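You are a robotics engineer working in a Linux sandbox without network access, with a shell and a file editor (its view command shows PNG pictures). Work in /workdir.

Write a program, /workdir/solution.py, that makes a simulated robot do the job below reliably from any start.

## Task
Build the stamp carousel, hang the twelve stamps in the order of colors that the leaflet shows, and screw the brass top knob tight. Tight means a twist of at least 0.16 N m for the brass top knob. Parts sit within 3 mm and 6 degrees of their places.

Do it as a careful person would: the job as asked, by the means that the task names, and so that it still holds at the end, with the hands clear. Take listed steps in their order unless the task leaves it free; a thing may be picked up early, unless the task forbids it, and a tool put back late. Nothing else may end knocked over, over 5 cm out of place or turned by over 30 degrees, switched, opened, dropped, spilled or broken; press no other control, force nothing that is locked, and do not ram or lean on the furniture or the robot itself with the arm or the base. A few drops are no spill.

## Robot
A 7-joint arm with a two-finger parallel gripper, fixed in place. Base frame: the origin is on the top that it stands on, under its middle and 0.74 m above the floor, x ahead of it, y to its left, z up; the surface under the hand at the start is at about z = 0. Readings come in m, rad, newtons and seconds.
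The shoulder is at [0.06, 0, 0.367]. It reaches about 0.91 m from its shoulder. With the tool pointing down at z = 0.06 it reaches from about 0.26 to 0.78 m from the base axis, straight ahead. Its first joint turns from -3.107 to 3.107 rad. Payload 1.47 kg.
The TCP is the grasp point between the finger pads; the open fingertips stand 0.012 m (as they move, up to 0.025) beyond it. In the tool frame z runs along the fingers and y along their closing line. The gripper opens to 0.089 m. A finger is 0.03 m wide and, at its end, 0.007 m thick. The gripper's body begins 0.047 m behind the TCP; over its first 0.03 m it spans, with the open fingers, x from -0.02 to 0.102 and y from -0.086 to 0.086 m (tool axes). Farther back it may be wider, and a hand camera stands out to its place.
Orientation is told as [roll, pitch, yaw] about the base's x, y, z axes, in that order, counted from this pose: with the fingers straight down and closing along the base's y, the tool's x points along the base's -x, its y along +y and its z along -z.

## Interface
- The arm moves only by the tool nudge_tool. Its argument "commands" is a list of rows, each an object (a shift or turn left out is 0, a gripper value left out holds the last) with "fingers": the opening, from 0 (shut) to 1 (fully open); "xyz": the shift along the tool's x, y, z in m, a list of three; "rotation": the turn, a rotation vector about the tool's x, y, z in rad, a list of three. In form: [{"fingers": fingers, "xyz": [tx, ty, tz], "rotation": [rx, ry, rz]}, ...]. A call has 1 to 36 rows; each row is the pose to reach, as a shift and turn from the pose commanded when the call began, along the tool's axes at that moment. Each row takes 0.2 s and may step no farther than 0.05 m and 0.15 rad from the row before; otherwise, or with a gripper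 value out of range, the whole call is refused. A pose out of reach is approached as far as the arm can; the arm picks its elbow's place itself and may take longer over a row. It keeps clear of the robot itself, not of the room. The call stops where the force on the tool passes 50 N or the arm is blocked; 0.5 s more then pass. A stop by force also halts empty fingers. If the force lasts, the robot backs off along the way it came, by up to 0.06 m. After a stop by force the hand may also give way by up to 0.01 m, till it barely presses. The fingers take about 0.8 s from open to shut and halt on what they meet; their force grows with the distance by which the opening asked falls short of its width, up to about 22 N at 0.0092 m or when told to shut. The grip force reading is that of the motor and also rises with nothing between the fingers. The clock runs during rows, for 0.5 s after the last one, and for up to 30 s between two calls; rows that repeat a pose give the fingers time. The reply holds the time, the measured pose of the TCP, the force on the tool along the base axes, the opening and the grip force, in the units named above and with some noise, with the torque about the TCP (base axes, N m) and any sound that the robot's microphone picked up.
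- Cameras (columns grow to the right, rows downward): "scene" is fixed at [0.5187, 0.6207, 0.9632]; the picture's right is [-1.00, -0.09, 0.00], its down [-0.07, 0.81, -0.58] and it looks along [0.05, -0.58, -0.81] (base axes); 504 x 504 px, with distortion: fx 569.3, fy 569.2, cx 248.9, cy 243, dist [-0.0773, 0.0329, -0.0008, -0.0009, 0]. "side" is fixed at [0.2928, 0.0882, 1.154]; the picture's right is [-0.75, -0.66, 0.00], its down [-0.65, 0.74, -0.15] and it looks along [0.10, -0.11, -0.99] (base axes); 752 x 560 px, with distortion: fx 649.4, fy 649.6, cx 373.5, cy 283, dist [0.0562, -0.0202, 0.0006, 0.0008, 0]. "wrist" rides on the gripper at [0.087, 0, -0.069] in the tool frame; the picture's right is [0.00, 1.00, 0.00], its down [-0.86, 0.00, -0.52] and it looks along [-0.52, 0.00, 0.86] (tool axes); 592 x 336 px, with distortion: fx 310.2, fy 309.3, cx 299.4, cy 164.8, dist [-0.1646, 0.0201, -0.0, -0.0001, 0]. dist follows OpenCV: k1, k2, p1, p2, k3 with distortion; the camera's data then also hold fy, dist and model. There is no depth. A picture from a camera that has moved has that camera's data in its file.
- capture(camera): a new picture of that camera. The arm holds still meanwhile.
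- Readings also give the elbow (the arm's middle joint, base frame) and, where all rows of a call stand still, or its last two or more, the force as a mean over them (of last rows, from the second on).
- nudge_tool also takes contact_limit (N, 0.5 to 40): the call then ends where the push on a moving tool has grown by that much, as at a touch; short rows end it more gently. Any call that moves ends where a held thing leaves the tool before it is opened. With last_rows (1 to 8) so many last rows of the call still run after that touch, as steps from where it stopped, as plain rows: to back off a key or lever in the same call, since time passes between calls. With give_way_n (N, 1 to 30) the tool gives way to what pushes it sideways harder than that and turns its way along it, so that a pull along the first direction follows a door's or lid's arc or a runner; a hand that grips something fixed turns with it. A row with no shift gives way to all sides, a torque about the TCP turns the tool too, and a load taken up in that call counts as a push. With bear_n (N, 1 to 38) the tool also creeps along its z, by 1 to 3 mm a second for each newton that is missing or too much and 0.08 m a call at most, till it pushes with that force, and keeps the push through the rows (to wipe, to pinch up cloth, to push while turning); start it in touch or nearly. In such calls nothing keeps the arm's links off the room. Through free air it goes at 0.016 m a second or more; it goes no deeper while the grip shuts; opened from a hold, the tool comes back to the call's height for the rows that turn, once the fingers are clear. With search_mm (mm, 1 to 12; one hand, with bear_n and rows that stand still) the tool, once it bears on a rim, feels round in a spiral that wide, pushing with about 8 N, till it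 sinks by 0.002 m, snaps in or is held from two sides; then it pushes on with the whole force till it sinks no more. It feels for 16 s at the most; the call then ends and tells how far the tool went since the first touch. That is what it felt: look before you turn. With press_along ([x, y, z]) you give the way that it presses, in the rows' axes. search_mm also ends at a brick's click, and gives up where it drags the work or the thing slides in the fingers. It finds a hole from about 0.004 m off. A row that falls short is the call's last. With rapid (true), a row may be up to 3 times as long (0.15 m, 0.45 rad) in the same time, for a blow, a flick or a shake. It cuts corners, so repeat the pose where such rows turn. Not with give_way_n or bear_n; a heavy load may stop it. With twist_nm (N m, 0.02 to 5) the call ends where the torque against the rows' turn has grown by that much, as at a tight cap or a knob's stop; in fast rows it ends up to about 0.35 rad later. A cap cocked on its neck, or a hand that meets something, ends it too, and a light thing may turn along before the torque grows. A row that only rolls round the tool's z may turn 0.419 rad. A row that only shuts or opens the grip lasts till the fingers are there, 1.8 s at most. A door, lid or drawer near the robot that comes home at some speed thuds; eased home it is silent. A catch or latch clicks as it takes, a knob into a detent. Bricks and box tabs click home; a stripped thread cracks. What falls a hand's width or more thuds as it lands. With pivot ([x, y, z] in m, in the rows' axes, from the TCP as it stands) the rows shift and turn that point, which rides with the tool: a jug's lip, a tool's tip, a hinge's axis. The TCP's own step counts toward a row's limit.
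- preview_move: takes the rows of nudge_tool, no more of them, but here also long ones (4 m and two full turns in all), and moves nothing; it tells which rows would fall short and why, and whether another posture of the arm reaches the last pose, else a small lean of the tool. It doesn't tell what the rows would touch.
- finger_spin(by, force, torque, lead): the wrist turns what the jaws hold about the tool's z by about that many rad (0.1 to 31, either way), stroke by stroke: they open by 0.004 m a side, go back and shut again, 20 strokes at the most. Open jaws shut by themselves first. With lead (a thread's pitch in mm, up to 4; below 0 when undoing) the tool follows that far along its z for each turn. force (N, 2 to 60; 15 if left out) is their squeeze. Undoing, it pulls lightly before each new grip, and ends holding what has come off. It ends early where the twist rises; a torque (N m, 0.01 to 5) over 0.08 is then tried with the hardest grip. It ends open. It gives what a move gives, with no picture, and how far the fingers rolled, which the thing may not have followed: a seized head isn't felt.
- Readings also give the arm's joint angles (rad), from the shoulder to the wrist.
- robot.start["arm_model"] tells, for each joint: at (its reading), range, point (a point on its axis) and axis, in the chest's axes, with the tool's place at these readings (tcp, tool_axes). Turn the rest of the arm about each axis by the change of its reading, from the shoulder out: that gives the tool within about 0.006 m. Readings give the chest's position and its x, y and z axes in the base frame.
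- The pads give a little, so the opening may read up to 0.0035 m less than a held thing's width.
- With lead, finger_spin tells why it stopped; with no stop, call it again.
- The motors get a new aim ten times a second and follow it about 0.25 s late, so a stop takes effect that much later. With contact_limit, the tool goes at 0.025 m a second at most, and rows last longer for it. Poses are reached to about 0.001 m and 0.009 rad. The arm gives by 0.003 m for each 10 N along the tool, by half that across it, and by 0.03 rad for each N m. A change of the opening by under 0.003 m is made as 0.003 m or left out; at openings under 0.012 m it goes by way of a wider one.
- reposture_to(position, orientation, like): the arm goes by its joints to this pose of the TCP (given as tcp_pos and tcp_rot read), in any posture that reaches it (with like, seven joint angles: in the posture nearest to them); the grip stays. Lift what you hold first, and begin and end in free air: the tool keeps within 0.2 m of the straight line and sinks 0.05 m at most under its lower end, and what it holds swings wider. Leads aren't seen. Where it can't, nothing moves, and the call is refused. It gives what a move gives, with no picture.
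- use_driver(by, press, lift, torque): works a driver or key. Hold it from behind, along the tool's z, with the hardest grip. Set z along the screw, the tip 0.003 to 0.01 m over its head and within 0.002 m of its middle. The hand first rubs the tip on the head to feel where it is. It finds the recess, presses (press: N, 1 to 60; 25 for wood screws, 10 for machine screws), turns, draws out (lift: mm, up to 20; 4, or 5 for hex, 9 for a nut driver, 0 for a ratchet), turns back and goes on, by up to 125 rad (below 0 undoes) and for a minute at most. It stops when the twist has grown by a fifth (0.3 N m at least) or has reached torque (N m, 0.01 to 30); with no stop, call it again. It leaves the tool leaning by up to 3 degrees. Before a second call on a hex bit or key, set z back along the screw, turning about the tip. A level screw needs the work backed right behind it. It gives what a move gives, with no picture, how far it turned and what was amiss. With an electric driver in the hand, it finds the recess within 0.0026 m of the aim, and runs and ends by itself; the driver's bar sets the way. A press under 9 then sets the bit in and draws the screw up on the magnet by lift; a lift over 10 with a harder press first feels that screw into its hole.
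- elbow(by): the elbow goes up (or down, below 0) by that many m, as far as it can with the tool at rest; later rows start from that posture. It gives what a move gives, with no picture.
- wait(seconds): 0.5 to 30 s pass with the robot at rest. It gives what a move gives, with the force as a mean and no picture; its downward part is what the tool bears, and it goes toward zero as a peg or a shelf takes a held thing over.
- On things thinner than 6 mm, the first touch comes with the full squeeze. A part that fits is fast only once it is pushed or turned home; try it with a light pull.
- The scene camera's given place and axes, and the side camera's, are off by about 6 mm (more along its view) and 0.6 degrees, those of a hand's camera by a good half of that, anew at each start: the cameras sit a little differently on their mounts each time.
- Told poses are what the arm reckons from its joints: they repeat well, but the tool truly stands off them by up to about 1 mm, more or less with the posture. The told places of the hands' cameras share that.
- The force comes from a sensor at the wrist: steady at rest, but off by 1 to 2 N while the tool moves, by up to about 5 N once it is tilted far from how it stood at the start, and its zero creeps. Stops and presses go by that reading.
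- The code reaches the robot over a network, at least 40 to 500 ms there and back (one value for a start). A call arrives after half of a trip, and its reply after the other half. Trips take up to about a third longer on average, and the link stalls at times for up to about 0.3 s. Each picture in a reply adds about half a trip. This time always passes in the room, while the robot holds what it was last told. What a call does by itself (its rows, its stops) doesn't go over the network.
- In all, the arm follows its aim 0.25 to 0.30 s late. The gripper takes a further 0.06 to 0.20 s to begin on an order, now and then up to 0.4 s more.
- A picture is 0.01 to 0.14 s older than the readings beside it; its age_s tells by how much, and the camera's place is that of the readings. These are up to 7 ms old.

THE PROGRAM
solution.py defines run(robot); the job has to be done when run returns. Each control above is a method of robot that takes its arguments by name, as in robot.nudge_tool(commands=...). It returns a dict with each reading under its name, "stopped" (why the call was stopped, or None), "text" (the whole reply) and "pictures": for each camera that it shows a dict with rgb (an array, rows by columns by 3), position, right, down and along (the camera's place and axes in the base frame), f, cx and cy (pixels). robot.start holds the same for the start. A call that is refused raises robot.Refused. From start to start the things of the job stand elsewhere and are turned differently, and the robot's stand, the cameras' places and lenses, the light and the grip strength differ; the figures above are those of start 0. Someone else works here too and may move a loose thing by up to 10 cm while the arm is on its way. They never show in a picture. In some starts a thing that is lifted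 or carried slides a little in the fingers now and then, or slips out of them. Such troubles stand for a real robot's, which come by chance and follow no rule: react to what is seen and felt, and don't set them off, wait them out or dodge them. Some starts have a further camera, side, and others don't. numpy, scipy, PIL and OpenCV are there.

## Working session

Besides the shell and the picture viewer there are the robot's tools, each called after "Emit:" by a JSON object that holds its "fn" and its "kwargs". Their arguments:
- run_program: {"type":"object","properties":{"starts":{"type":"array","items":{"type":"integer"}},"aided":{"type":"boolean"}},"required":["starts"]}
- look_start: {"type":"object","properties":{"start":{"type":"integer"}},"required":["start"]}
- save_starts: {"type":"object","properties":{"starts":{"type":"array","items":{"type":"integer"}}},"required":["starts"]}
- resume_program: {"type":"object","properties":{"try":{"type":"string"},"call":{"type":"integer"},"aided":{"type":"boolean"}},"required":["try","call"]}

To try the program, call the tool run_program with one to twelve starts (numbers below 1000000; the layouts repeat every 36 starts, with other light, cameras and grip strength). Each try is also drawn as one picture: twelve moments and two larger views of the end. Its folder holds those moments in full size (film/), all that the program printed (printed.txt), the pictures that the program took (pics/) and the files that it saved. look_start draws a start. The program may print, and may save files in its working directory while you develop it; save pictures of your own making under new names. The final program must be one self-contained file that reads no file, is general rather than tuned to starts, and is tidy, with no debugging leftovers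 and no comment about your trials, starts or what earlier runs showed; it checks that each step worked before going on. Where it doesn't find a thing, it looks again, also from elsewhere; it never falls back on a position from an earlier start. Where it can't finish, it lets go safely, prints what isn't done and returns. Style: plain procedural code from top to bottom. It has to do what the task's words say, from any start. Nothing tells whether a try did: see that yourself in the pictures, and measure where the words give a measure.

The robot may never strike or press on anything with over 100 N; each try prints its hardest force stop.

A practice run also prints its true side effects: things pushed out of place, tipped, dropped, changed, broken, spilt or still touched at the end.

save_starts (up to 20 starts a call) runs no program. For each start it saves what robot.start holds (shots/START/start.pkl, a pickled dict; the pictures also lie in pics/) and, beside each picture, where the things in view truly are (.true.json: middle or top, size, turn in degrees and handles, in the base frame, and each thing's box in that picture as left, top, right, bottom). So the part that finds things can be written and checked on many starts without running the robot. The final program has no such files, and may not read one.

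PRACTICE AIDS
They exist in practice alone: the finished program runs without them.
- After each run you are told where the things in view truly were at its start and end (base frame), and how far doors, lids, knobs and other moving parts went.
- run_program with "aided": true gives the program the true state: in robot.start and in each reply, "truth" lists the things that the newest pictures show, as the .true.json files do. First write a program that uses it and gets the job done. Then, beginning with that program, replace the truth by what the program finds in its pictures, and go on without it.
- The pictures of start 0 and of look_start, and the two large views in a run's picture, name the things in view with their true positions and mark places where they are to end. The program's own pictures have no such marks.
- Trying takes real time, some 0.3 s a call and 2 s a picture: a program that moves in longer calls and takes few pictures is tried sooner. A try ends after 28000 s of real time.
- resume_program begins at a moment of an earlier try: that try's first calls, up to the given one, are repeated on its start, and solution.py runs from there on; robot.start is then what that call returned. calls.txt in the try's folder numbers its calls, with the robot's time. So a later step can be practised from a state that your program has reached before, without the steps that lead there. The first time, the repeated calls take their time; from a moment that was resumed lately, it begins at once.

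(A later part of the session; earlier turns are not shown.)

```bash
cd /workdir && cat src/a_head.py src/b_shapes.py src/c_vision.py
```

```text
import cv2
import numpy as np
from scipy.optimize import linear_sum_assignment
from scipy.spatial.transform import Rotation

# ---------------------------------------------------------------- the parts

# Round parts as stacks of convex slices; a slice is a list of (radius, height) rings in mm.
SLICES = {
    'stand': [[(69.8, 0), (70, 7), (5, 22)], [(4, 23), (4, 227), (2.9, 229)]],
    'long sleeve': [[(10, 0), (10, 49.6)], [(10, 49.6)], [(5.7, 49.6)]],
    'short sleeve': [[(10, 0), (10, 25.6)], [(10, 25.6)], [(5.7, 25.6)]],
    'large rack': [[(13.9, 3.3), (13.9, 19.8)], [(13.9, 19.8)], [(4.1, 19.8)]],
    'small rack': [[(13.9, 3.3), (13.9, 19.8)], [(13.9, 19.8)], [(4.1, 19.8)]],
    'dish': [[(35.7, 12.5)], [(31.3, 2.5)], [(9, 3.5), (9, 27)], [(9, 27)], [(4.1, 27)]],
    'knob': [[(13.8, 0), (14, 18), (8.8, 21.4), (1, 23.4)], [(14, 18)]],
    'stamp': [[(14, 0), (15.2, 3.3), (15.1, 11.8)], [(4.7, 13.5), (4.7, 35)],
              [(10.6, 35.6), (11.7, 40.5), (11.7, 48), (9.7, 53), (6, 55.3)]],
}
SLICES.update(foot=SLICES['stamp'][:1], head=SLICES['stamp'][2:])
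# Racks: number of slots, radius of the disc, of a slot's bottom and of a hung stamp.
RACKS = {'large rack': (8, 0.0802, 0.0569, 0.0621), 'small rack': (4, 0.0582, 0.0349, 0.0401)}
DISC, HALF_SLOT, MOUTH = 0.003, 0.0057, 0.0087
HEAD_UNDERSIDE, ROD_TOP, TRAY_FLOOR = 0.0356, 0.229, 0.004
UP = np.array([0.0, 0.0, 1.0])


def turn(vector):
    return Rotation.from_rotvec(vector).as_matrix()


def heading(angle):
    return np.array([np.cos(angle), np.sin(angle), 0.0])


def wrap(angle, period=2 * np.pi):
    return (angle + period / 2) % period - period / 2


def make_thing(kind, position, yaw=0.0):
    return {'kind': kind, 'p': np.array(position, float), 'R': turn(UP * yaw)}


def yaw_of(thing):
    return np.arctan2(thing['R'][1, 0], thing['R'][0, 0])


def ring_points(rings):
    angles = np.linspace(0, 2 * np.pi, 48, endpoint=False)
    return np.vstack([np.c_[r * np.cos(angles), r * np.sin(angles), np.full(48, z)] for r, z in rings]) / 1000


def disc_outline(kind):
    """Counter-clockwise corners of a rack's slotted disc."""
    slots, radius, bottom, _ = RACKS[kind]
    mouth = np.arcsin(MOUTH / radius)
    wall = [(x, y, 0) for x, y in ((radius - 0.005, -HALF_SLOT), (bottom, -HALF_SLOT), (bottom, HALF_SLOT), (radius - 0.005, HALF_SLOT))]
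    rim = [radius * heading(a) for a in np.linspace(mouth, 2 * np.pi / slots - mouth, 5)]
    sector = np.array(wall + rim)
    return np.vstack([sector @ turn(UP * 2 * np.pi * k / slots).T for k in range(slots)])


def box_corners(xs, ys, zs):
    return np.array([(x, y, z) for x in xs for y in ys for z in zs])


def surface_points(profiles):
    """Points all over a round part, about 8 mm apart."""
    points = []
    for profile in profiles:
        for lower, upper in zip(profile, profile[1:]):
            for r, z in np.linspace(lower, upper, int(np.linalg.norm(upper - lower) / 0.008) + 2):
                points += [r * heading(a) + z * UP for a in np.linspace(0, 2 * np.pi, int(r / 0.0014) + 4, endpoint=False)]
    return np.array(points)


SHEET_LEAN = turn([1.053, 0, 0])
MESHES = {kind: [ring_points(rings) for rings in slices] for kind, slices in SLICES.items()}
MESHES['leaflet'] = [np.array([(x, y, 0) for x in (-0.211, 0.211) for y in (0, 0.304)]) @ SHEET_LEAN.T]
DISCS = {kind: disc_outline(kind) for kind in RACKS}
PROFILES = {kind: [np.array(rings) / 1000 for rings in slices] for kind, slices in SLICES.items()}
for rack_kind, rack_size in RACKS.items():
    PROFILES[rack_kind].append(np.array([(rack_size[1], 0), (rack_size[1], DISC), (0.02, DISC)]))
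PROFILES['dish'].append(np.array([(0.0325, 0), (0.038, 0.013)]))
SURFACES = {kind: surface_points(profiles) for kind, profiles in PROFILES.items()}
SURFACES['leaflet'] = box_corners(np.linspace(-0.211, 0.211, 30), np.linspace(0, 0.304, 22), [0]) @ SHEET_LEAN.T
HEIGHTS = {kind: max(mesh[:, 2].max() for mesh in meshes) for kind, meshes in MESHES.items()}
RADII = {kind: points[:, 0].max() for kind, points in SURFACES.items()}


def pitch_of(kind):
    return 2 * np.pi / RACKS[kind][0]


def middle_of(thing):
    return thing['p'] + HEIGHTS[thing['kind']] / 2 * thing['R'][:, 2]


def is_upright(thing):
    return thing['R'][2, 2] > 0.93


def gap_across(first, second):
    """The level distance between the middles of two things."""
    return np.linalg.norm((middle_of(first) - middle_of(second))[:2])


def runs_into(thing, other):
    """Whether the core of a thing lies partly inside another thing."""
    own = (thing['p'] + (SURFACES[thing['kind']] * (0.5, 0.5, 1)) @ thing['R'].T - other['p']) @ other['R']
    return any((np.hypot(own[:, 0], own[:, 1]) < np.interp(own[:, 2] + 0.002, profile[:, 1], profile[:, 0], 0, 0) - 0.002).any()
               for profile in PROFILES[other['kind']])
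# ---------------------------------------------------------------- pictures

def nearest_rotation(matrix):
    u, _, v = np.linalg.svd(np.array(matrix, float))
    return u @ v


def told_camera(picture):
    """The place of a picture's camera and its axes (right, down, along) as columns."""
    return np.array(picture['position'], float), nearest_rotation([picture['right'], picture['down'], picture['along']]).T


def finger_hulls(opening):
    """Convex blocks, in the tool frame, that cover what the hand camera sees of the fingers."""
    tip = fingertip(opening)
    blocks = []
    for side in (-1, 1):
        inner = opening / 2
        pad = np.vstack([box_corners((-0.015, 0.015), side * np.array([inner, inner + 0.007]), [tip]),
                         box_corners((-0.015, 0.015), side * np.array([inner, inner + 0.014]), [tip - 0.010, tip - 0.045])])
        knuckle = box_corners((-0.015, 0.016), side * np.array([inner + 0.002, inner + 0.028]), [tip - 0.037, tip - 0.06])
        blocks += [pad, knuckle]
    return blocks


def fingertip(opening):
    """How far the fingertips stand beyond the TCP."""
    return 0.025 - 0.013 * (opening / 0.089) ** 3


def develop(picture, focal, size):
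    """Turns a picture into an undistorted view with the given focal length and size."""
    lens = np.array([[picture['f'], 0, picture['cx']], [0, picture.get('fy', picture['f']), picture['cy']], [0, 0, 1]])
    centre = np.array(size) / 2
    ideal = np.array([[focal, 0, centre[0]], [0, focal, centre[1]], [0, 0, 1]])
    map_x, map_y = cv2.initUndistortRectifyMap(lens, np.array(picture.get('dist', np.zeros(5)), float), None, ideal,
                                               size, cv2.CV_32FC1)
    rgb = np.asarray(picture['rgb'], np.float32)
    rows, columns = rgb.shape[:2]
    image = np.clip(cv2.remap(rgb, map_x, map_y, cv2.INTER_CUBIC, borderMode=cv2.BORDER_REPLICATE), 0, 255)
    inside = (map_x > 3) & (map_x < columns - 4) & (map_y > 3) & (map_y < rows - 4)
    tone = cv2.GaussianBlur(np.sqrt(image / np.percentile(rgb, 75) + 0.03), (0, 0), 0.7).astype(np.float32)
    return {'rgb': image.round().astype(np.uint8), 'tone': tone, 'free': inside, 'focal': focal, 'centre': centre}


def fixed_view(picture):
    place, axes = told_camera(picture)
    view = develop(picture, picture['f'], np.shape(picture['rgb'])[1::-1])
    return dict(view, tool_p=np.zeros(3), tool_R=np.eye(3), mount={'p': place, 'R': axes})


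def hand_view(picture, told, mount, opening):
    """A view from the hand camera, with the fingers masked; told is the mount that the picture's data assume."""
    place, axes = told_camera(picture)
    tool_R = axes @ told['R'].T
    view = dict(develop(picture, 310.0, (760, 420)), tool_p=place - tool_R @ told['p'], tool_R=tool_R, mount=mount)
    fingers = np.zeros(view['free'].shape, np.uint8)
    for block in finger_hulls(opening):
        cv2.fillConvexPoly(fingers, cv2.convexHull(project(in_hand(view), block).astype(np.int32)), 1)
    view['free'] &= cv2.dilate(fingers, np.ones((2 * mount['slack'] + 1,) * 2, np.uint8)) == 0
    return view


def in_hand(view):
    """The same view with the tool frame as its world."""
    return dict(view, tool_p=np.zeros(3), tool_R=np.eye(3))


def camera_of(view):
    return view['tool_p'] + view['tool_R'] @ view['mount']['p'], view['tool_R'] @ view['mount']['R']


def project(view, points):
    place, axes = camera_of(view)
    local = (points - place) @ axes
    return view['centre'] + view['focal'] * local[..., :2] / np.maximum(local[..., 2:], 1e-3)


def sample(image, pixels, outside=0):
    """Bilinear samples at an array of pixels (rows by columns by 2)."""
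    return cv2.remap(image, pixels.astype(np.float32), None, cv2.INTER_LINEAR, borderValue=(outside,) * 3)


def is_free(view, pixels):
    rows, columns = view['free'].shape
    u, v = np.round(pixels[..., 0]).astype(int), np.round(pixels[..., 1]).astype(int)
    within = (u >= 0) & (u < columns) & (v >= 0) & (v < rows)
    return within & view['free'][np.clip(v, 0, rows - 1), np.clip(u, 0, columns - 1)]


# ---------------------------------------------------------------- outlines

def hull_indices(pixels):
    return cv2.convexHull(pixels.astype(np.float32), returnPoints=False).ravel()


def covered(pixels, hull, margin):
    """Which pixels lie in a convex polygon or within the margin of it."""
    if len(hull) < 3:
        return np.zeros(len(pixels), bool)
    side = np.roll(hull, -1, 0) - hull
    outward = np.c_[side[:, 1], -side[:, 0]] / (np.linalg.norm(side, axis=1)[:, None] + 1e-9)
    return (pixels @ outward.T - (hull * outward).sum(1)).max(1) < margin


def along_polygon(view, corners, spacing):
    """Evenly spread points on a closed polygon, with the side that each lies on and its normal in the picture."""
    pixels = project(view, corners)
    side = np.roll(pixels, -1, 0) - pixels
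    length = np.linalg.norm(side, axis=1) + 1e-9
    ends = np.cumsum(length)
    count = int(np.clip(ends[-1] / spacing, 10, 400 / spacing))
    marks = (np.arange(count) + 0.5) * ends[-1] / count
    index = np.searchsorted(ends, marks)
    share = 1 - (ends[index] - marks) / length[index]
    points = corners[index] + share[:, None] * (np.roll(corners, -1, 0) - corners)[index]
    return points, index, np.c_[side[index, 1], -side[index, 0]] / length[index, None]


def hidden(view, points, thing):
    """Which points a thing hides in a view."""
    place, axes = camera_of(view)
    meshes = MESHES['stand'][1:] if thing['kind'] == 'stand' else list(MESHES[thing['kind']])
    if thing['kind'] in RACKS:
        meshes.append(np.vstack([DISCS[thing['kind']], DISCS[thing['kind']] + DISC * UP]))
    pixels, behind = project(view, points), np.zeros(len(points), bool)
    for mesh in meshes:
        corners = thing['p'] + mesh @ thing['R'].T
        nearest = ((corners - place) @ axes[:, 2]).min()
        hull = project(view, corners)
        if nearest > 0.01 and np.all(hull.max(0) > pixels.min(0)) and np.all(hull.min(0) < pixels.max(0)):
            behind |= (covered(pixels, hull[hull_indices(hull)], 2.0) & ((points - place) @ axes[:, 2] > nearest)
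                       & (points[:, 2] < corners[:, 2].max()))
    return behind


def own_outline(view, thing, spacing):
    """Points of a thing that make edges in a view, and the edges' normals in the picture."""
    place, axes = camera_of(view)
    eye = (place - thing['p']) @ thing['R']
    meshes = MESHES[thing['kind']]
    pieces, hulls = [], []
    for mesh in meshes:
        corners = thing['p'] + mesh @ thing['R'].T
        pixels = project(view, corners)
        order = hull_indices(pixels)
        hulls.append(pixels[order])
        flat = np.ptp(mesh[:, 2]) == 0
        if len(order) < 3 or (flat and eye[2] < mesh[0, 2] + 0.008) or ((corners - place) @ axes[:, 2]).min() < 0.02:
            pieces.append((np.zeros((0, 3)), np.zeros((0, 2))))
        else:
            pieces.append(along_polygon(view, corners[order], spacing)[::2])
    gaps = [abs(eye[2] - mesh[:, 2].mean()) for mesh in meshes]
    if thing['kind'] in RACKS:
        disc = DISCS[thing['kind']] + DISC * UP
        points, index, normals = along_polygon(view, thing['p'] + disc @ thing['R'].T, spacing / 2)
        wall = np.cross(np.roll(disc, -1, 0) - disc, UP)
        facing = (wall * (eye - disc)).sum(1) / np.linalg.norm(wall, axis=1) / abs(eye[2])
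        clean = facing[index] < 0.12
        pieces.append((points[clean], normals[clean]))
        gaps.append(np.inf)
    kept = []
    for k, (points, normals) in enumerate(pieces):
        pixels = project(view, points)
        keep = np.ones(len(points), bool)
        for j, hull in enumerate(hulls):
            if gaps[j] < gaps[k] and np.ptp(meshes[j][:, 2]) > 0:
                keep &= ~covered(pixels, hull, 1.5)
        kept.append((points[keep], normals[keep]))
    return np.vstack([k[0] for k in kept]), np.vstack([k[1] for k in kept])


def together(thing, riders):
    """A copy of a thing that is sought as one body with other things."""
    return dict(thing, riders=[dict(rider, p=(rider['p'] - thing['p']) @ thing['R'], R=thing['R'].T @ rider['R']) for rider in riders])


def outline(view, thing, others=(), spacing=2.0):
    """The outline of a thing and its riders, as far as they and the other things don't hide it."""
    group = [thing] + [dict(rider, p=thing['p'] + thing['R'] @ rider['p'], R=thing['R'] @ rider['R']) for rider in thing.get('riders', ())]
    pieces = [own_outline(view, member, spacing) for member in group]
    points, normals = np.vstack([piece[0] for piece in pieces]), np.vstack([piece[1] for piece in pieces])
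    owners = np.concatenate([np.full(len(piece[0]), k) for k, piece in enumerate(pieces)])
    for k, other in enumerate(group + [other for other in others if other is not thing]):
        if (owners != k).any() and np.linalg.norm((other['p'] - thing['p'])[:2]) < 0.3:
            keep = (owners == k) | ~hidden(view, points, other)
            points, normals, owners = points[keep], normals[keep], owners[keep]
    return points, normals


# ---------------------------------------------------------------- fitting outlines to edges

def edge_offsets(view, pixels, normals, reach):
    """For each pixel, how far along its normal the best edge lies, and how clear that edge is (0 to 1)."""
    steps = np.arange(-reach - 1, reach + 1.01, 0.5)
    tangents = np.c_[-normals[:, 1], normals[:, 0]]
    lines = pixels[:, None] + steps[None, :, None] * normals[:, None]
    profile = sum(sample(view['tone'], lines + shift * tangents[:, None]) for shift in (-1, 0, 1)) / 3
    across = (sample(view['tone'], lines + tangents[:, None]) - sample(view['tone'], lines - tangents[:, None]))[:, 1:-1] / 2
    slope = np.linalg.norm(profile[:, 2:] - profile[:, :-2], axis=2)
    left, middle, right = slope[:, :-2], slope[:, 1:-1], slope[:, 2:]
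    aligned = middle > 1.5 * np.linalg.norm(across, axis=2)[:, 1:-1]
    clearness = middle ** 2 / (middle ** 2 + 0.025 ** 2) * ((middle >= left) & (middle > right) & aligned)
    best = np.argmax(clearness * middle ** 0.25 * np.exp(-0.5 * (steps[2:-2] / reach) ** 2), 1)
    pick = np.arange(len(pixels)), best
    bend = np.minimum(left[pick] - 2 * middle[pick] + right[pick], -1e-6)
    return steps[2:-2][best] + np.clip(0.25 * (left[pick] - right[pick]) / bend, -0.5, 0.5), clearness[pick]


def edge_pairs(view, thing, others, reach):
    """Pairs a thing's outline with the edges near it: points in the thing's own frame, and where they are seen."""
    points, normals = outline(view, thing, others)
    pixels = project(view, points)
    seen = is_free(view, pixels)
    points, normals, pixels = points[seen], normals[seen], pixels[seen]
    offsets, clearness = edge_offsets(view, pixels, normals, reach) if len(points) else (np.zeros(0), np.zeros(0))
    return {'view': view, 'own': (points - thing['p']) @ thing['R'], 'normals': normals, 'clearness': clearness,
            'offsets': offsets, 'seen': pixels + offsets[:, None] * normals}


def adjust(things, pairs, leeway, moved, tolerance):
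    """One least-squares step on the things' poses and the camera's mount, in units of their leeway."""
    normal, right = np.eye(len(leeway)), -moved
    for k, thing in enumerate(things):
        columns = np.r_[6 * k:6 * k + 6, len(leeway) - 6:len(leeway)]
        for pair in pairs[k]:
            mount, normals = pair['view']['mount'], pair['normals']
            arms = pair['own'] @ thing['R'].T
            offsets = ((pair['seen'] - project(pair['view'], thing['p'] + arms)) * normals).sum(1)
            place, axes = camera_of(pair['view'])
            local = (thing['p'] + arms - place) @ axes
            slope = pair['view']['focal'] * np.c_[normals, -(normals * local[:, :2]).sum(1) / local[:, 2]] / local[:, 2:]
            world = slope @ axes.T
            slopes = np.c_[world, np.cross(arms, world), -slope, -np.cross(local, slope)] * leeway[columns]
            weighted = slopes.T * pair['clearness'] / (1 + (offsets / tolerance) ** 2)
            normal[np.ix_(columns, columns)] += weighted @ slopes
            right[columns] += weighted @ offsets
    step = np.linalg.solve(normal, right)
    changes = (step * leeway).reshape(-1, 6)
    for thing, change in zip(things, changes):
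        thing['p'] = thing['p'] + change[:3]
        thing['R'] = turn(change[3:]) @ thing['R']
    if changes[-1].any():
        mount['p'] = mount['p'] + mount['R'] @ changes[-1, :3]
        mount['R'] = mount['R'] @ turn(changes[-1, 3:])
    return moved + step


def fit(views, things, freedom, others=(), mount_freedom=np.zeros(6), reaches=(4, 3, 2, 2, 1.5, 1.5)):
    """Moves things, and the camera on its mount if asked, till their outlines lie on the edges in the views.

    freedom gives the leeway of a thing along and about x, y and z. Each thing gets 'shown', the share of
    its outline that is in view, and 'match', the share of that which lies on edges."""
    leeway = np.r_[np.tile(freedom, len(things)), mount_freedom]
    moved = np.zeros(len(leeway))
    for reach in reaches:
        pairs = [[edge_pairs(view, thing, others, reach) for view in views] for thing in things]
        for _ in range(2):
            moved = adjust(things, pairs, leeway, moved, 0.4 * reach)
    for thing, found in zip(things, pairs):
        hits = np.concatenate([pair['clearness'] * (np.abs(pair['offsets']) < 1.1) for pair in found])
        thing['match'] = hits.sum() / max(len(hits), 25)
        thing['shown'] = len(hits) / max(sum(len(own_outline(view, thing, 2.0)[0]) for view in views), 1)


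# ---------------------------------------------------------------- searching for things

def edge_field(view, blur):
    """The edge direction at each pixel as a doubled angle, as long as the edge is clear; 100 is a whole, counted from 128."""
    if ('field', blur) not in view:
        tone = cv2.GaussianBlur(view['tone'], (0, 0), 0.6 * blur)
        gx, gy = cv2.Sobel(tone, -1, 1, 0, scale=blur / 8), cv2.Sobel(tone, -1, 0, 1, scale=blur / 8)
        xx, xy, yy = (gx * gx).sum(2), (gx * gy).sum(2), (gy * gy).sum(2)
        power = xx + yy
        floor = 0.02 ** 2 + 0.3 * cv2.dilate(power, np.ones((2 * int(blur) + 3,) * 2, np.uint8))
        field = np.dstack([1.3 * (xx - yy) / (power + floor), 2.6 * xy / (power + floor), np.ones_like(xx)])
        view['field', blur] = np.clip(100 * field * view['free'][..., None] + 128.5, 0, 255).astype(np.uint8)
    return view['field', blur]


def scan(views, thing, shifts, step, others):
    """How well a thing's outline lies on edges when it is moved by each of the shifts."""
    total, weight = np.zeros(len(shifts)), np.zeros(len(shifts))
    for view in views:
        place, axes = camera_of(view)
        ends = thing['p'] + np.outer([0, HEIGHTS[thing['kind']]], thing['R'][:, 2])
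        depth = np.mean((ends - place) @ axes[:, 2])
        if depth < 0.03 or np.all(np.abs(project(view, ends) / view['centre'] - 1).max(1) > 1.3 + 12 * step / depth):
            continue
        blur = min(2 ** (np.round(2 * np.log2(max(0.6 * step * view['focal'] / depth, 1))) / 2), 8)
        points, normals = outline(view, thing, others, 6.0)
        if len(points) < 6:
            continue
        found = (sample(edge_field(view, blur), project(view, points + shifts[:, None]), 128) - np.float32(128)) / 100
        total += (found[..., 0] @ (normals[:, 0] ** 2 - normals[:, 1] ** 2)
                  + found[..., 1] @ (2 * normals[:, 0] * normals[:, 1])) / len(points)
        weight += found[..., 2].mean(1)
    return total / (weight + 0.25)


def square(half, step):
    line = np.arange(-round(half / step), round(half / step) + 1) * step
    return np.array([(x, y, 0.0) for x in line for y in line])


def candidates(views, thing, span, step, count, turns=(0.0,), known=(), others=(), berth=1.0):
    """The most likely poses of a thing within a span of where it is, best first; not on known things, or within the berth of their middles."""
    tile = min(span, 12 * step)
    shifts = square(tile, step)
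    found = []
    for middle in square(np.ceil((span - tile) / (2 * tile) - 0.01) * 2 * tile, 2 * tile):
        if np.linalg.norm(middle) > span + tile:
            continue
        places = middle_of(thing) + middle + shifts
        taken = sum(np.linalg.norm((places - middle_of(other))[:, :2], axis=1) < min(RADII[other['kind']], berth) for other in known)
        for angle in turns:
            R = turn(UP * angle) @ thing['R']
            trial = dict(thing, R=R, p=middle_of(thing) + middle - HEIGHTS[thing['kind']] / 2 * R[:, 2])
            scores = scan(views, trial, shifts, step, others) - taken
            for _ in range(min(count, 4)):
                best = np.argmax(scores)
                found.append(dict(trial, p=trial['p'] + shifts[best], score=scores[best]))
                scores[np.linalg.norm(shifts - shifts[best], axis=1) < 0.02] = -1
    chosen = []
    for trial in sorted(found, key=lambda f: -f['score']):
        if len(chosen) < count and all(np.linalg.norm(middle_of(trial) - middle_of(c)) > 0.015 for c in chosen):
            chosen.append(trial)
    return chosen


FLAT = np.array([0.02, 0.02, 0, 0, 0, 0])
FLAT_TURNING = np.array([0.02, 0.02, 0, 0, 0, 0.2])
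FALLEN = np.array([0.02, 0.02, 0.0003, 0.01, 0.01, 0.2])
ANYHOW = np.array([0.01, 0.01, 0.01, 0.1, 0.1, 0.2])


def freedom_of(thing):
    if not is_upright(thing):
        return FALLEN
    return FLAT_TURNING if thing['kind'] in RACKS else FLAT


def settle(views, thing, others=(), span=0.004):
    """A copy of a thing, fitted to the views near where it is believed to be."""
    others = [other for other in others if other is not thing]
    turns = (0.0,) if is_upright(thing) else np.linspace(-0.3, 0.3, 7)
    if thing['kind'] in RACKS:
        turns = np.arange(-0.5, 0.5, 0.05 / pitch_of(thing['kind'])) * pitch_of(thing['kind'])
    trials = [dict(thing)] + candidates(views, thing, span, 0.001 if span < 0.013 and len(turns) == 1 else 0.002, 1, turns, others=others)
    fit(views, trials, freedom_of(thing), others)
    return max(trials, key=lambda trial: trial['match'])


MOUNT_LEEWAY = np.array([0.003, 0.003, 0.005, 0.006, 0.006, 0.006])


def calibrate(views, things):
    """Finds where the hand camera truly sits, as that place from which all views agree on the things."""
    pairs = []
    for thing in things:
        others = [other for other in things if other is not thing]
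        copies = [settle([view], thing, others, 0.012) for view in views]
        pairs.append([edge_pairs(view, copy, others, 1.5) for view, copy in zip(views, copies) if copy['match'] > 0.5])
    leeway = np.r_[np.tile(FLAT, len(things)), MOUNT_LEEWAY]
    moved = np.zeros(len(leeway))
    for tolerance in (8, 6, 4, 2, 1, 1):
        moved = adjust(things, pairs, leeway, moved, tolerance)
    fit(views, things, FLAT, things, MOUNT_LEEWAY, (2, 1.5, 1.5))
```

```bash
cd /workdir && cat src/d_finding.py src/e_motion.py
```

```text
LEAST_MATCH = dict({kind: 0.55 for kind in SLICES}, stamp=0.45)
# A round part on its side: how far its axis is turned from the vertical, and the height of its foot's middle.
ON_ITS_SIDE = {'stamp': (1.67, 0.0156), 'long sleeve': (np.pi / 2, 0.01), 'short sleeve': (np.pi / 2, 0.01), 'knob': (np.pi / 2, 0.014)}


def is_seen(thing):
    return thing['match'] > LEAST_MATCH[thing['kind']]


def turns_of(thing):
    if abs(thing['R'][2, 2]) < 0.5:
        return np.arange(0, 2 * np.pi, np.pi / 12)
    return np.arange(0, pitch_of(thing['kind']), 0.13) if thing['kind'] in RACKS else (0.0,)


def grid_step(kind):
    return 0.006 if RADII[kind] > 0.05 else 0.004


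def discover(views, kind, centre, span, count, known):
    """Up to so many parts of a kind that stand on the trays within a span of the centre, apart from known things."""
    guess = make_thing(kind, [centre[0], centre[1], TRAY_FLOOR])
    found = candidates(views, guess, span, grid_step(kind), count + 4, turns_of(guess), known)
    for thing in found:
        fit(views, [thing], freedom_of(thing), known)
    accepted = []
    for thing in sorted(filter(is_seen, found), key=lambda t: -t['match'] - t['score']):
        if all(gap_across(thing, other) > 0.8 * (RADII[kind] + RADII[other['kind']]) for other in accepted + list(known)):
            accepted.append(thing)
    return accepted[:count]


def ways_to_rest(kind, place):
    """A part as it may have come to rest at a place."""
    ways = [make_thing(kind, place)]
    if kind in ON_ITS_SIDE:
        tilt, height = ON_ITS_SIDE[kind]
        R = turn([0, tilt, 0])
        ways.append({'kind': kind, 'p': place + height * UP - HEIGHTS[kind] / 2 * R[0, 2] * heading(0), 'R': R})
    if kind == 'knob':
        ways.append({'kind': kind, 'p': place + HEIGHTS[kind] * UP, 'R': turn([0, np.pi, 0])})
    return ways


def spot_strays(view, kind, centre, known):
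    """The places where one view seems to show a stray part of a kind, in any way to rest, clearest first."""
    found = []
    for guess in ways_to_rest(kind, np.array([centre[0], centre[1], TRAY_FLOOR])):
        found += candidates([view], guess, 0.2, grid_step(kind), 8, turns_of(guess), known, berth=0.012)
    for thing in found:
        fit([view], [thing], np.maximum(freedom_of(thing), (0, 0, 0.001, 0.03, 0.03, 0)), known)
    return sorted((thing for thing in found if thing['match'] > 0.44 and thing['shown'] > 0.4), key=lambda t: -t['match'])


def pin_down(views, guess, known):
    """The stray part that two near views show by a guess, however high and slanted it rests; None if they show none."""
    kind, level, askew = guess['kind'], [], []
    for floor in (0.0, TRAY_FLOOR, 0.012, 0.024):
        for way in ways_to_rest(kind, middle_of(guess) * (1, 1, 0) + floor * UP):
            found = candidates(views, way, 0.036, grid_step(kind) * 0.75, 2, turns_of(way), known, berth=0.012)
            level += [dict(thing, doubt=0.0) for thing in found if floor <= TRAY_FLOOR]
            askew += [dict(thing, doubt=0.05) for thing in found if floor > 0]
    for thing in level + askew:
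        fit(views, [thing], ANYHOW if thing['doubt'] else freedom_of(thing), known, reaches=(6, 5, 4, 3, 2, 2, 1.5, 1.5))
    found = [thing for thing in level + askew if is_seen(thing) and thing['shown'] > 0.4
             and not any(runs_into(thing, other) for other in known) and (thing['p'][2] + SURFACES[kind] @ thing['R'][2]).min() > -0.004]
    return max(found, key=lambda thing: thing['match'] * thing['shown'] ** 0.5 - thing['doubt'], default=None)


# ---------------------------------------------------------------- colours

def head_colour(views, stamp, others=()):
    """The logarithm of a stamp head's colour; None if no view shows it clear of the other things."""
    colours = []
    for view in views:
        points = stamp['p'] + 0.046 * stamp['R'][:, 2] + square(0.005, 0.001) @ camera_of(view)[1].T
        pixels = project(view, points)
        if is_free(view, pixels).all() and not any(hidden(view, points, other).any() for other in others):
            colours.append(np.median(sample(view['rgb'], pixels[None])[0], 0))
    return np.log(np.median(colours, 0) + 12) if colours else None


def colour_gaps(first, second):
    """How unlike each of the first colours is to each of the second; brightness counts less than hue."""
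    gaps = np.array(first)[:, None] - np.array(second)[None]
    return np.linalg.norm(gaps - 0.65 * gaps.mean(2, keepdims=True), axis=2)


# ---------------------------------------------------------------- the leaflet

def on_sheet(leaflet, x, y):
    """Points of the leaflet's sheet, counted from the middle of its lower edge."""
    axes = leaflet['R'] @ SHEET_LEAN
    return leaflet['p'] + x[..., None] * axes[:, 0] + y[..., None] * axes[:, 1]


def drawn_panels(views, leaflet):
    """How much darker the middles of a sheet's twelve panels are than their sides."""
    x, y = np.meshgrid(np.linspace(-0.15, 0.15, 4), np.linspace(0.045, 0.215, 3))
    dx, dy = np.meshgrid(np.r_[-0.046, -0.042, np.linspace(-0.02, 0.02, 5), 0.042, 0.046], np.linspace(-0.02, 0.02, 5))
    points = on_sheet(leaflet, x.reshape(-1, 1) + dx.ravel(), y.reshape(-1, 1) + dy.ravel())
    middle = np.abs(dx.ravel()) < 0.03
    contrasts = []
    for view in views:
        pixels = project(view, points)
        tones = sample(view['tone'], pixels).min(2)[is_free(view, pixels).all(1)]
        if len(tones):
            contrasts += list(np.clip(np.percentile(tones[:, ~middle], 25, axis=1) - tones[:, middle].mean(1), -0.05, 0.1))
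    return sum(contrasts) / (len(contrasts) + 6) / 0.1


def find_leaflet(views, centre):
    """The leaflet, standing anywhere about the centre with its face to the robot's side; None if it isn't seen."""
    guess = make_thing('leaflet', centre, np.arctan2(centre[1], centre[0]) - np.pi / 2)
    found = candidates(views, guess, 0.5, 0.016, 30, np.arange(-2.0, 2.0, 0.07))
    for leaflet in found:
        fit(views, [leaflet], FLAT_TURNING, reaches=(12, 8, 6, 4, 3, 2))
        leaflet['score'] = leaflet['match'] * drawn_panels(views, leaflet)
    best = max(found, key=lambda leaflet: leaflet['score'])
    return best if best['score'] > 0.12 else None


PLAN_PLACE, PLAN_RADIUS = (0.151, 0.047), 70


def plan_picture(view, leaflet):
    """The leaflet's round drawing from above, seen square-on at two pixels a millimetre; None if it isn't seen."""
    x, y = np.meshgrid(np.arange(-150, 151) / 2000, np.arange(150, -151, -1) / 2000)
    pixels = project(view, on_sheet(leaflet, PLAN_PLACE[0] + x, PLAN_PLACE[1] + y))
    sheet = sample(view['rgb'], pixels).astype(np.float32)
    distance = np.hypot(*np.mgrid[-80:81, -80:81]) / PLAN_RADIUS
    rings = np.array([(170, 120, 40), (25, 25, 25), (110, 110, 110), (210, 210, 210)], np.float32)
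    pattern = cv2.GaussianBlur(rings[np.searchsorted([0.175, 0.46, 1.0], distance)], (0, 0), 2)
    likeness = cv2.matchTemplate(sheet, pattern, cv2.TM_CCOEFF_NORMED)
    row, column = np.unravel_index(np.argmax(likeness), likeness.shape)
    window = np.s_[row:row + 161, column:column + 161]
    if likeness.max() < 0.6 or not is_free(view, pixels[window][distance < 0.9]).all():
        return None
    return sheet[window]


def plan_colours(picture):
    """The colours in the drawing, counter-clockwise: eight on the large rack, then four on the small one."""
    spots = [(k * np.pi / 4, 0.79) for k in range(8)] + [(k * np.pi / 2, 0.53) for k in range(4)]
    middles = np.array([80 + PLAN_RADIUS * radius * np.array([np.sin(angle), np.cos(angle)]) for angle, radius in spots])
    return np.log(np.median(sample(picture, middles[:, None] + square(3, 1)[:, :2]), 1) + 12)
# ---------------------------------------------------------------- moving the arm

TOOL_DOWN = np.diag([-1.0, 1.0, -1.0])
ARM_AXIS = np.array([0.06, 0.0, 0.0])
FULL_OPENING = 0.089
# For each part: its width in the fingers, their opening round it, the lowest height on it that they may reach,
# and the lean of the hand that suits its place.
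GRIPS = {
    'long sleeve': (0.020, 0.038, 0.020, 0.63), 'short sleeve': (0.020, 0.038, 0.008, 0.1),
    'large rack': (0.028, 0.046, 0.005, 0.68), 'small rack': (0.028, 0.046, 0.005, 0.58),
    'dish': (0.018, 0.034, 0.010, 0.0), 'knob': (0.028, 0.046, 0.004, 0.0), 'stamp': (0.0234, 0.040, 0.0385, 0.2),
}
state = {}


class Trouble(Exception):
    """A step didn't go as planned."""


class OutOfReach(Trouble):
    """The arm can't take a pose."""


def posture(yaw, lean=0.0):
    """Tool axes with the hand camera looking towards the yaw; a lean swings the fingers that way."""
    return turn(UP * yaw) @ turn([0, -lean, 0]) @ TOOL_DOWN


def azimuth(point):
    return np.arctan2(point[1] - ARM_AXIS[1], point[0] - ARM_AXIS[0])


def radius_of(point):
    return np.linalg.norm((point - ARM_AXIS)[:2])


def note(reply):
    state['reply'] = reply
    state['p'] = np.array(reply['tcp_pos'], float)
    state['R'] = Rotation.from_euler('xyz', reply['tcp_rot']).as_matrix() @ TOOL_DOWN
    return reply


def to_arm(p, R):
    """A tool pose as azimuth, radius, height, roll against the arm's plane, and two tilts."""
    local = turn(-UP * azimuth(p)) @ R
    hinge = np.cross(-UP, local[:, 2])
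    tilt = hinge * np.arccos(np.clip(-local[2, 2], -1, 1)) / (np.linalg.norm(hinge) + 1e-12)
    level = turn(-tilt) @ local
    roll = np.arctan2(-level[1, 0], -level[0, 0]) % (2 * np.pi) - 2 * np.pi
    return np.array([azimuth(p), radius_of(p), p[2], roll, tilt[0], tilt[1]])


def from_arm(c):
    return (ARM_AXIS + c[1] * heading(c[0]) + c[2] * UP,
            turn(UP * c[0]) @ turn([c[4], c[5], 0]) @ posture(c[3]))


def here_in_arm():
    """The present pose in arm terms, with the roll counted on the side where the last joint is."""
    c = to_arm(state['p'], state['R'])
    by_joint = -np.pi - state['reply']['joint angles'][6]
    c[3] = by_joint + wrap(c[3] - by_joint)
    return c


def rows_for(poses, opening=None):
    rows = [{'xyz': [float(v) for v in state['R'].T @ (p - state['p'])],
             'rotation': [float(v) for v in Rotation.from_matrix(state['R'].T @ R).as_rotvec()]} for p, R in poses]
    if opening is not None:
        for row in rows:
            row['fingers'] = float(np.clip(opening / FULL_OPENING, 0, 1))
    return rows


def holding():
    return next((thing for thing in state['things'] if thing['where'] == 'hand'), None)


def in_world(held):
    """A held thing's pose is kept in the tool frame; this gives a copy of it in the base frame."""
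    return dict(held, p=state['p'] + state['R'] @ held['p'], R=state['R'] @ held['R'])


def check_grip():
    held = holding()
    if held is not None and state['reply']['gripper_width'] < 0.6 * GRIPS[held['kind']][0]:
        held.update(in_world(held), where='lost')
        raise Trouble(f"the {held['name']} slipped out of the fingers")


def follow(robot, poses, opening=None, **options):
    """Goes through poses that lie at most a row apart; tells whether it got to the last one."""
    for first in range(0, len(poses), 36):
        part = poses[first:first + 36]
        note(robot.nudge_tool(commands=rows_for(part, opening), **options))
        check_grip()
        if state['reply']['stopped'] or np.linalg.norm(state['p'] - part[-1][0]) > 0.004:
            return False
    return True


def spaced(curve, step, legs=1):
    """Poses along a curve (a function of 0 to 1), close enough for rows, with a gentle start and end."""
    marks = np.linspace(0, 1, 8 * legs + 1)
    probe = [curve(s) for s in marks]
    cost = [max(np.linalg.norm(b[0] - a[0]) / step, Rotation.from_matrix(a[1].T @ b[1]).magnitude() / 0.135, 1e-6)
            for a, b in zip(probe, probe[1:])]
    ends = np.r_[0, np.cumsum(cost)]
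    count = int(np.ceil(ends[-1]))
    strides = np.r_[0.5, np.ones(count - 1), 0.5] if count > 2 else np.ones(count)
    return [curve(s) for s in np.interp(np.cumsum(strides) / strides.sum() * ends[-1], ends, marks)]


def straight(start, end, step):
    spin = Rotation.from_matrix(end[1] @ start[1].T).as_rotvec()
    return spaced(lambda s: (start[0] + s * (end[0] - start[0]), turn(s * spin) @ start[1]), step)


def through(stations, step):
    """Poses along a path whose stations are given in arm terms."""
    marks = np.linspace(0, 1, len(stations))
    return spaced(lambda s: from_arm([np.interp(s, marks, column) for column in np.transpose(stations)]), step, len(stations) - 1)


def line(robot, p, R=None, step=0.03, **options):
    """Moves the tool along a straight line."""
    goal = np.array(p, float), state['R'] if R is None else R
    return follow(robot, straight((state['p'], state['R']), goal, step), **options)


def set_fingers(robot, opening):
    return note(robot.nudge_tool(commands=[{'fingers': opening / FULL_OPENING}]))['gripper_width']


def start_up(robot):
    """Notes the first readings and where the hand camera is told to sit on the tool."""
    state.clear()
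    note(robot.start)
    place, axes = told_camera(robot.start['pictures']['wrist'])
    state['told'] = {'p': state['R'].T @ (place - state['p']), 'R': state['R'].T @ axes}
    state.update(mount=dict(state['told'], slack=10), things=[], homes=[], blocked=[], stand=None, leaflet=None)


def look(robot):
    """Takes a picture with the hand camera."""
    picture = robot.capture(camera='wrist')['pictures']['wrist']
    return hand_view(picture, state['told'], state['mount'], state['reply']['gripper_width'])


def aimed(target, yaw, slant, distance):
    """The tool pose whose camera looks at a target towards the yaw, slanted from the vertical, from a distance."""
    R = posture(yaw, slant + 0.1 - np.arccos(state['told']['R'][2, 2]))
    place = target + distance * (np.cos(slant) * UP - np.sin(slant) * heading(yaw))
    return place - R @ state['told']['p'], R
```

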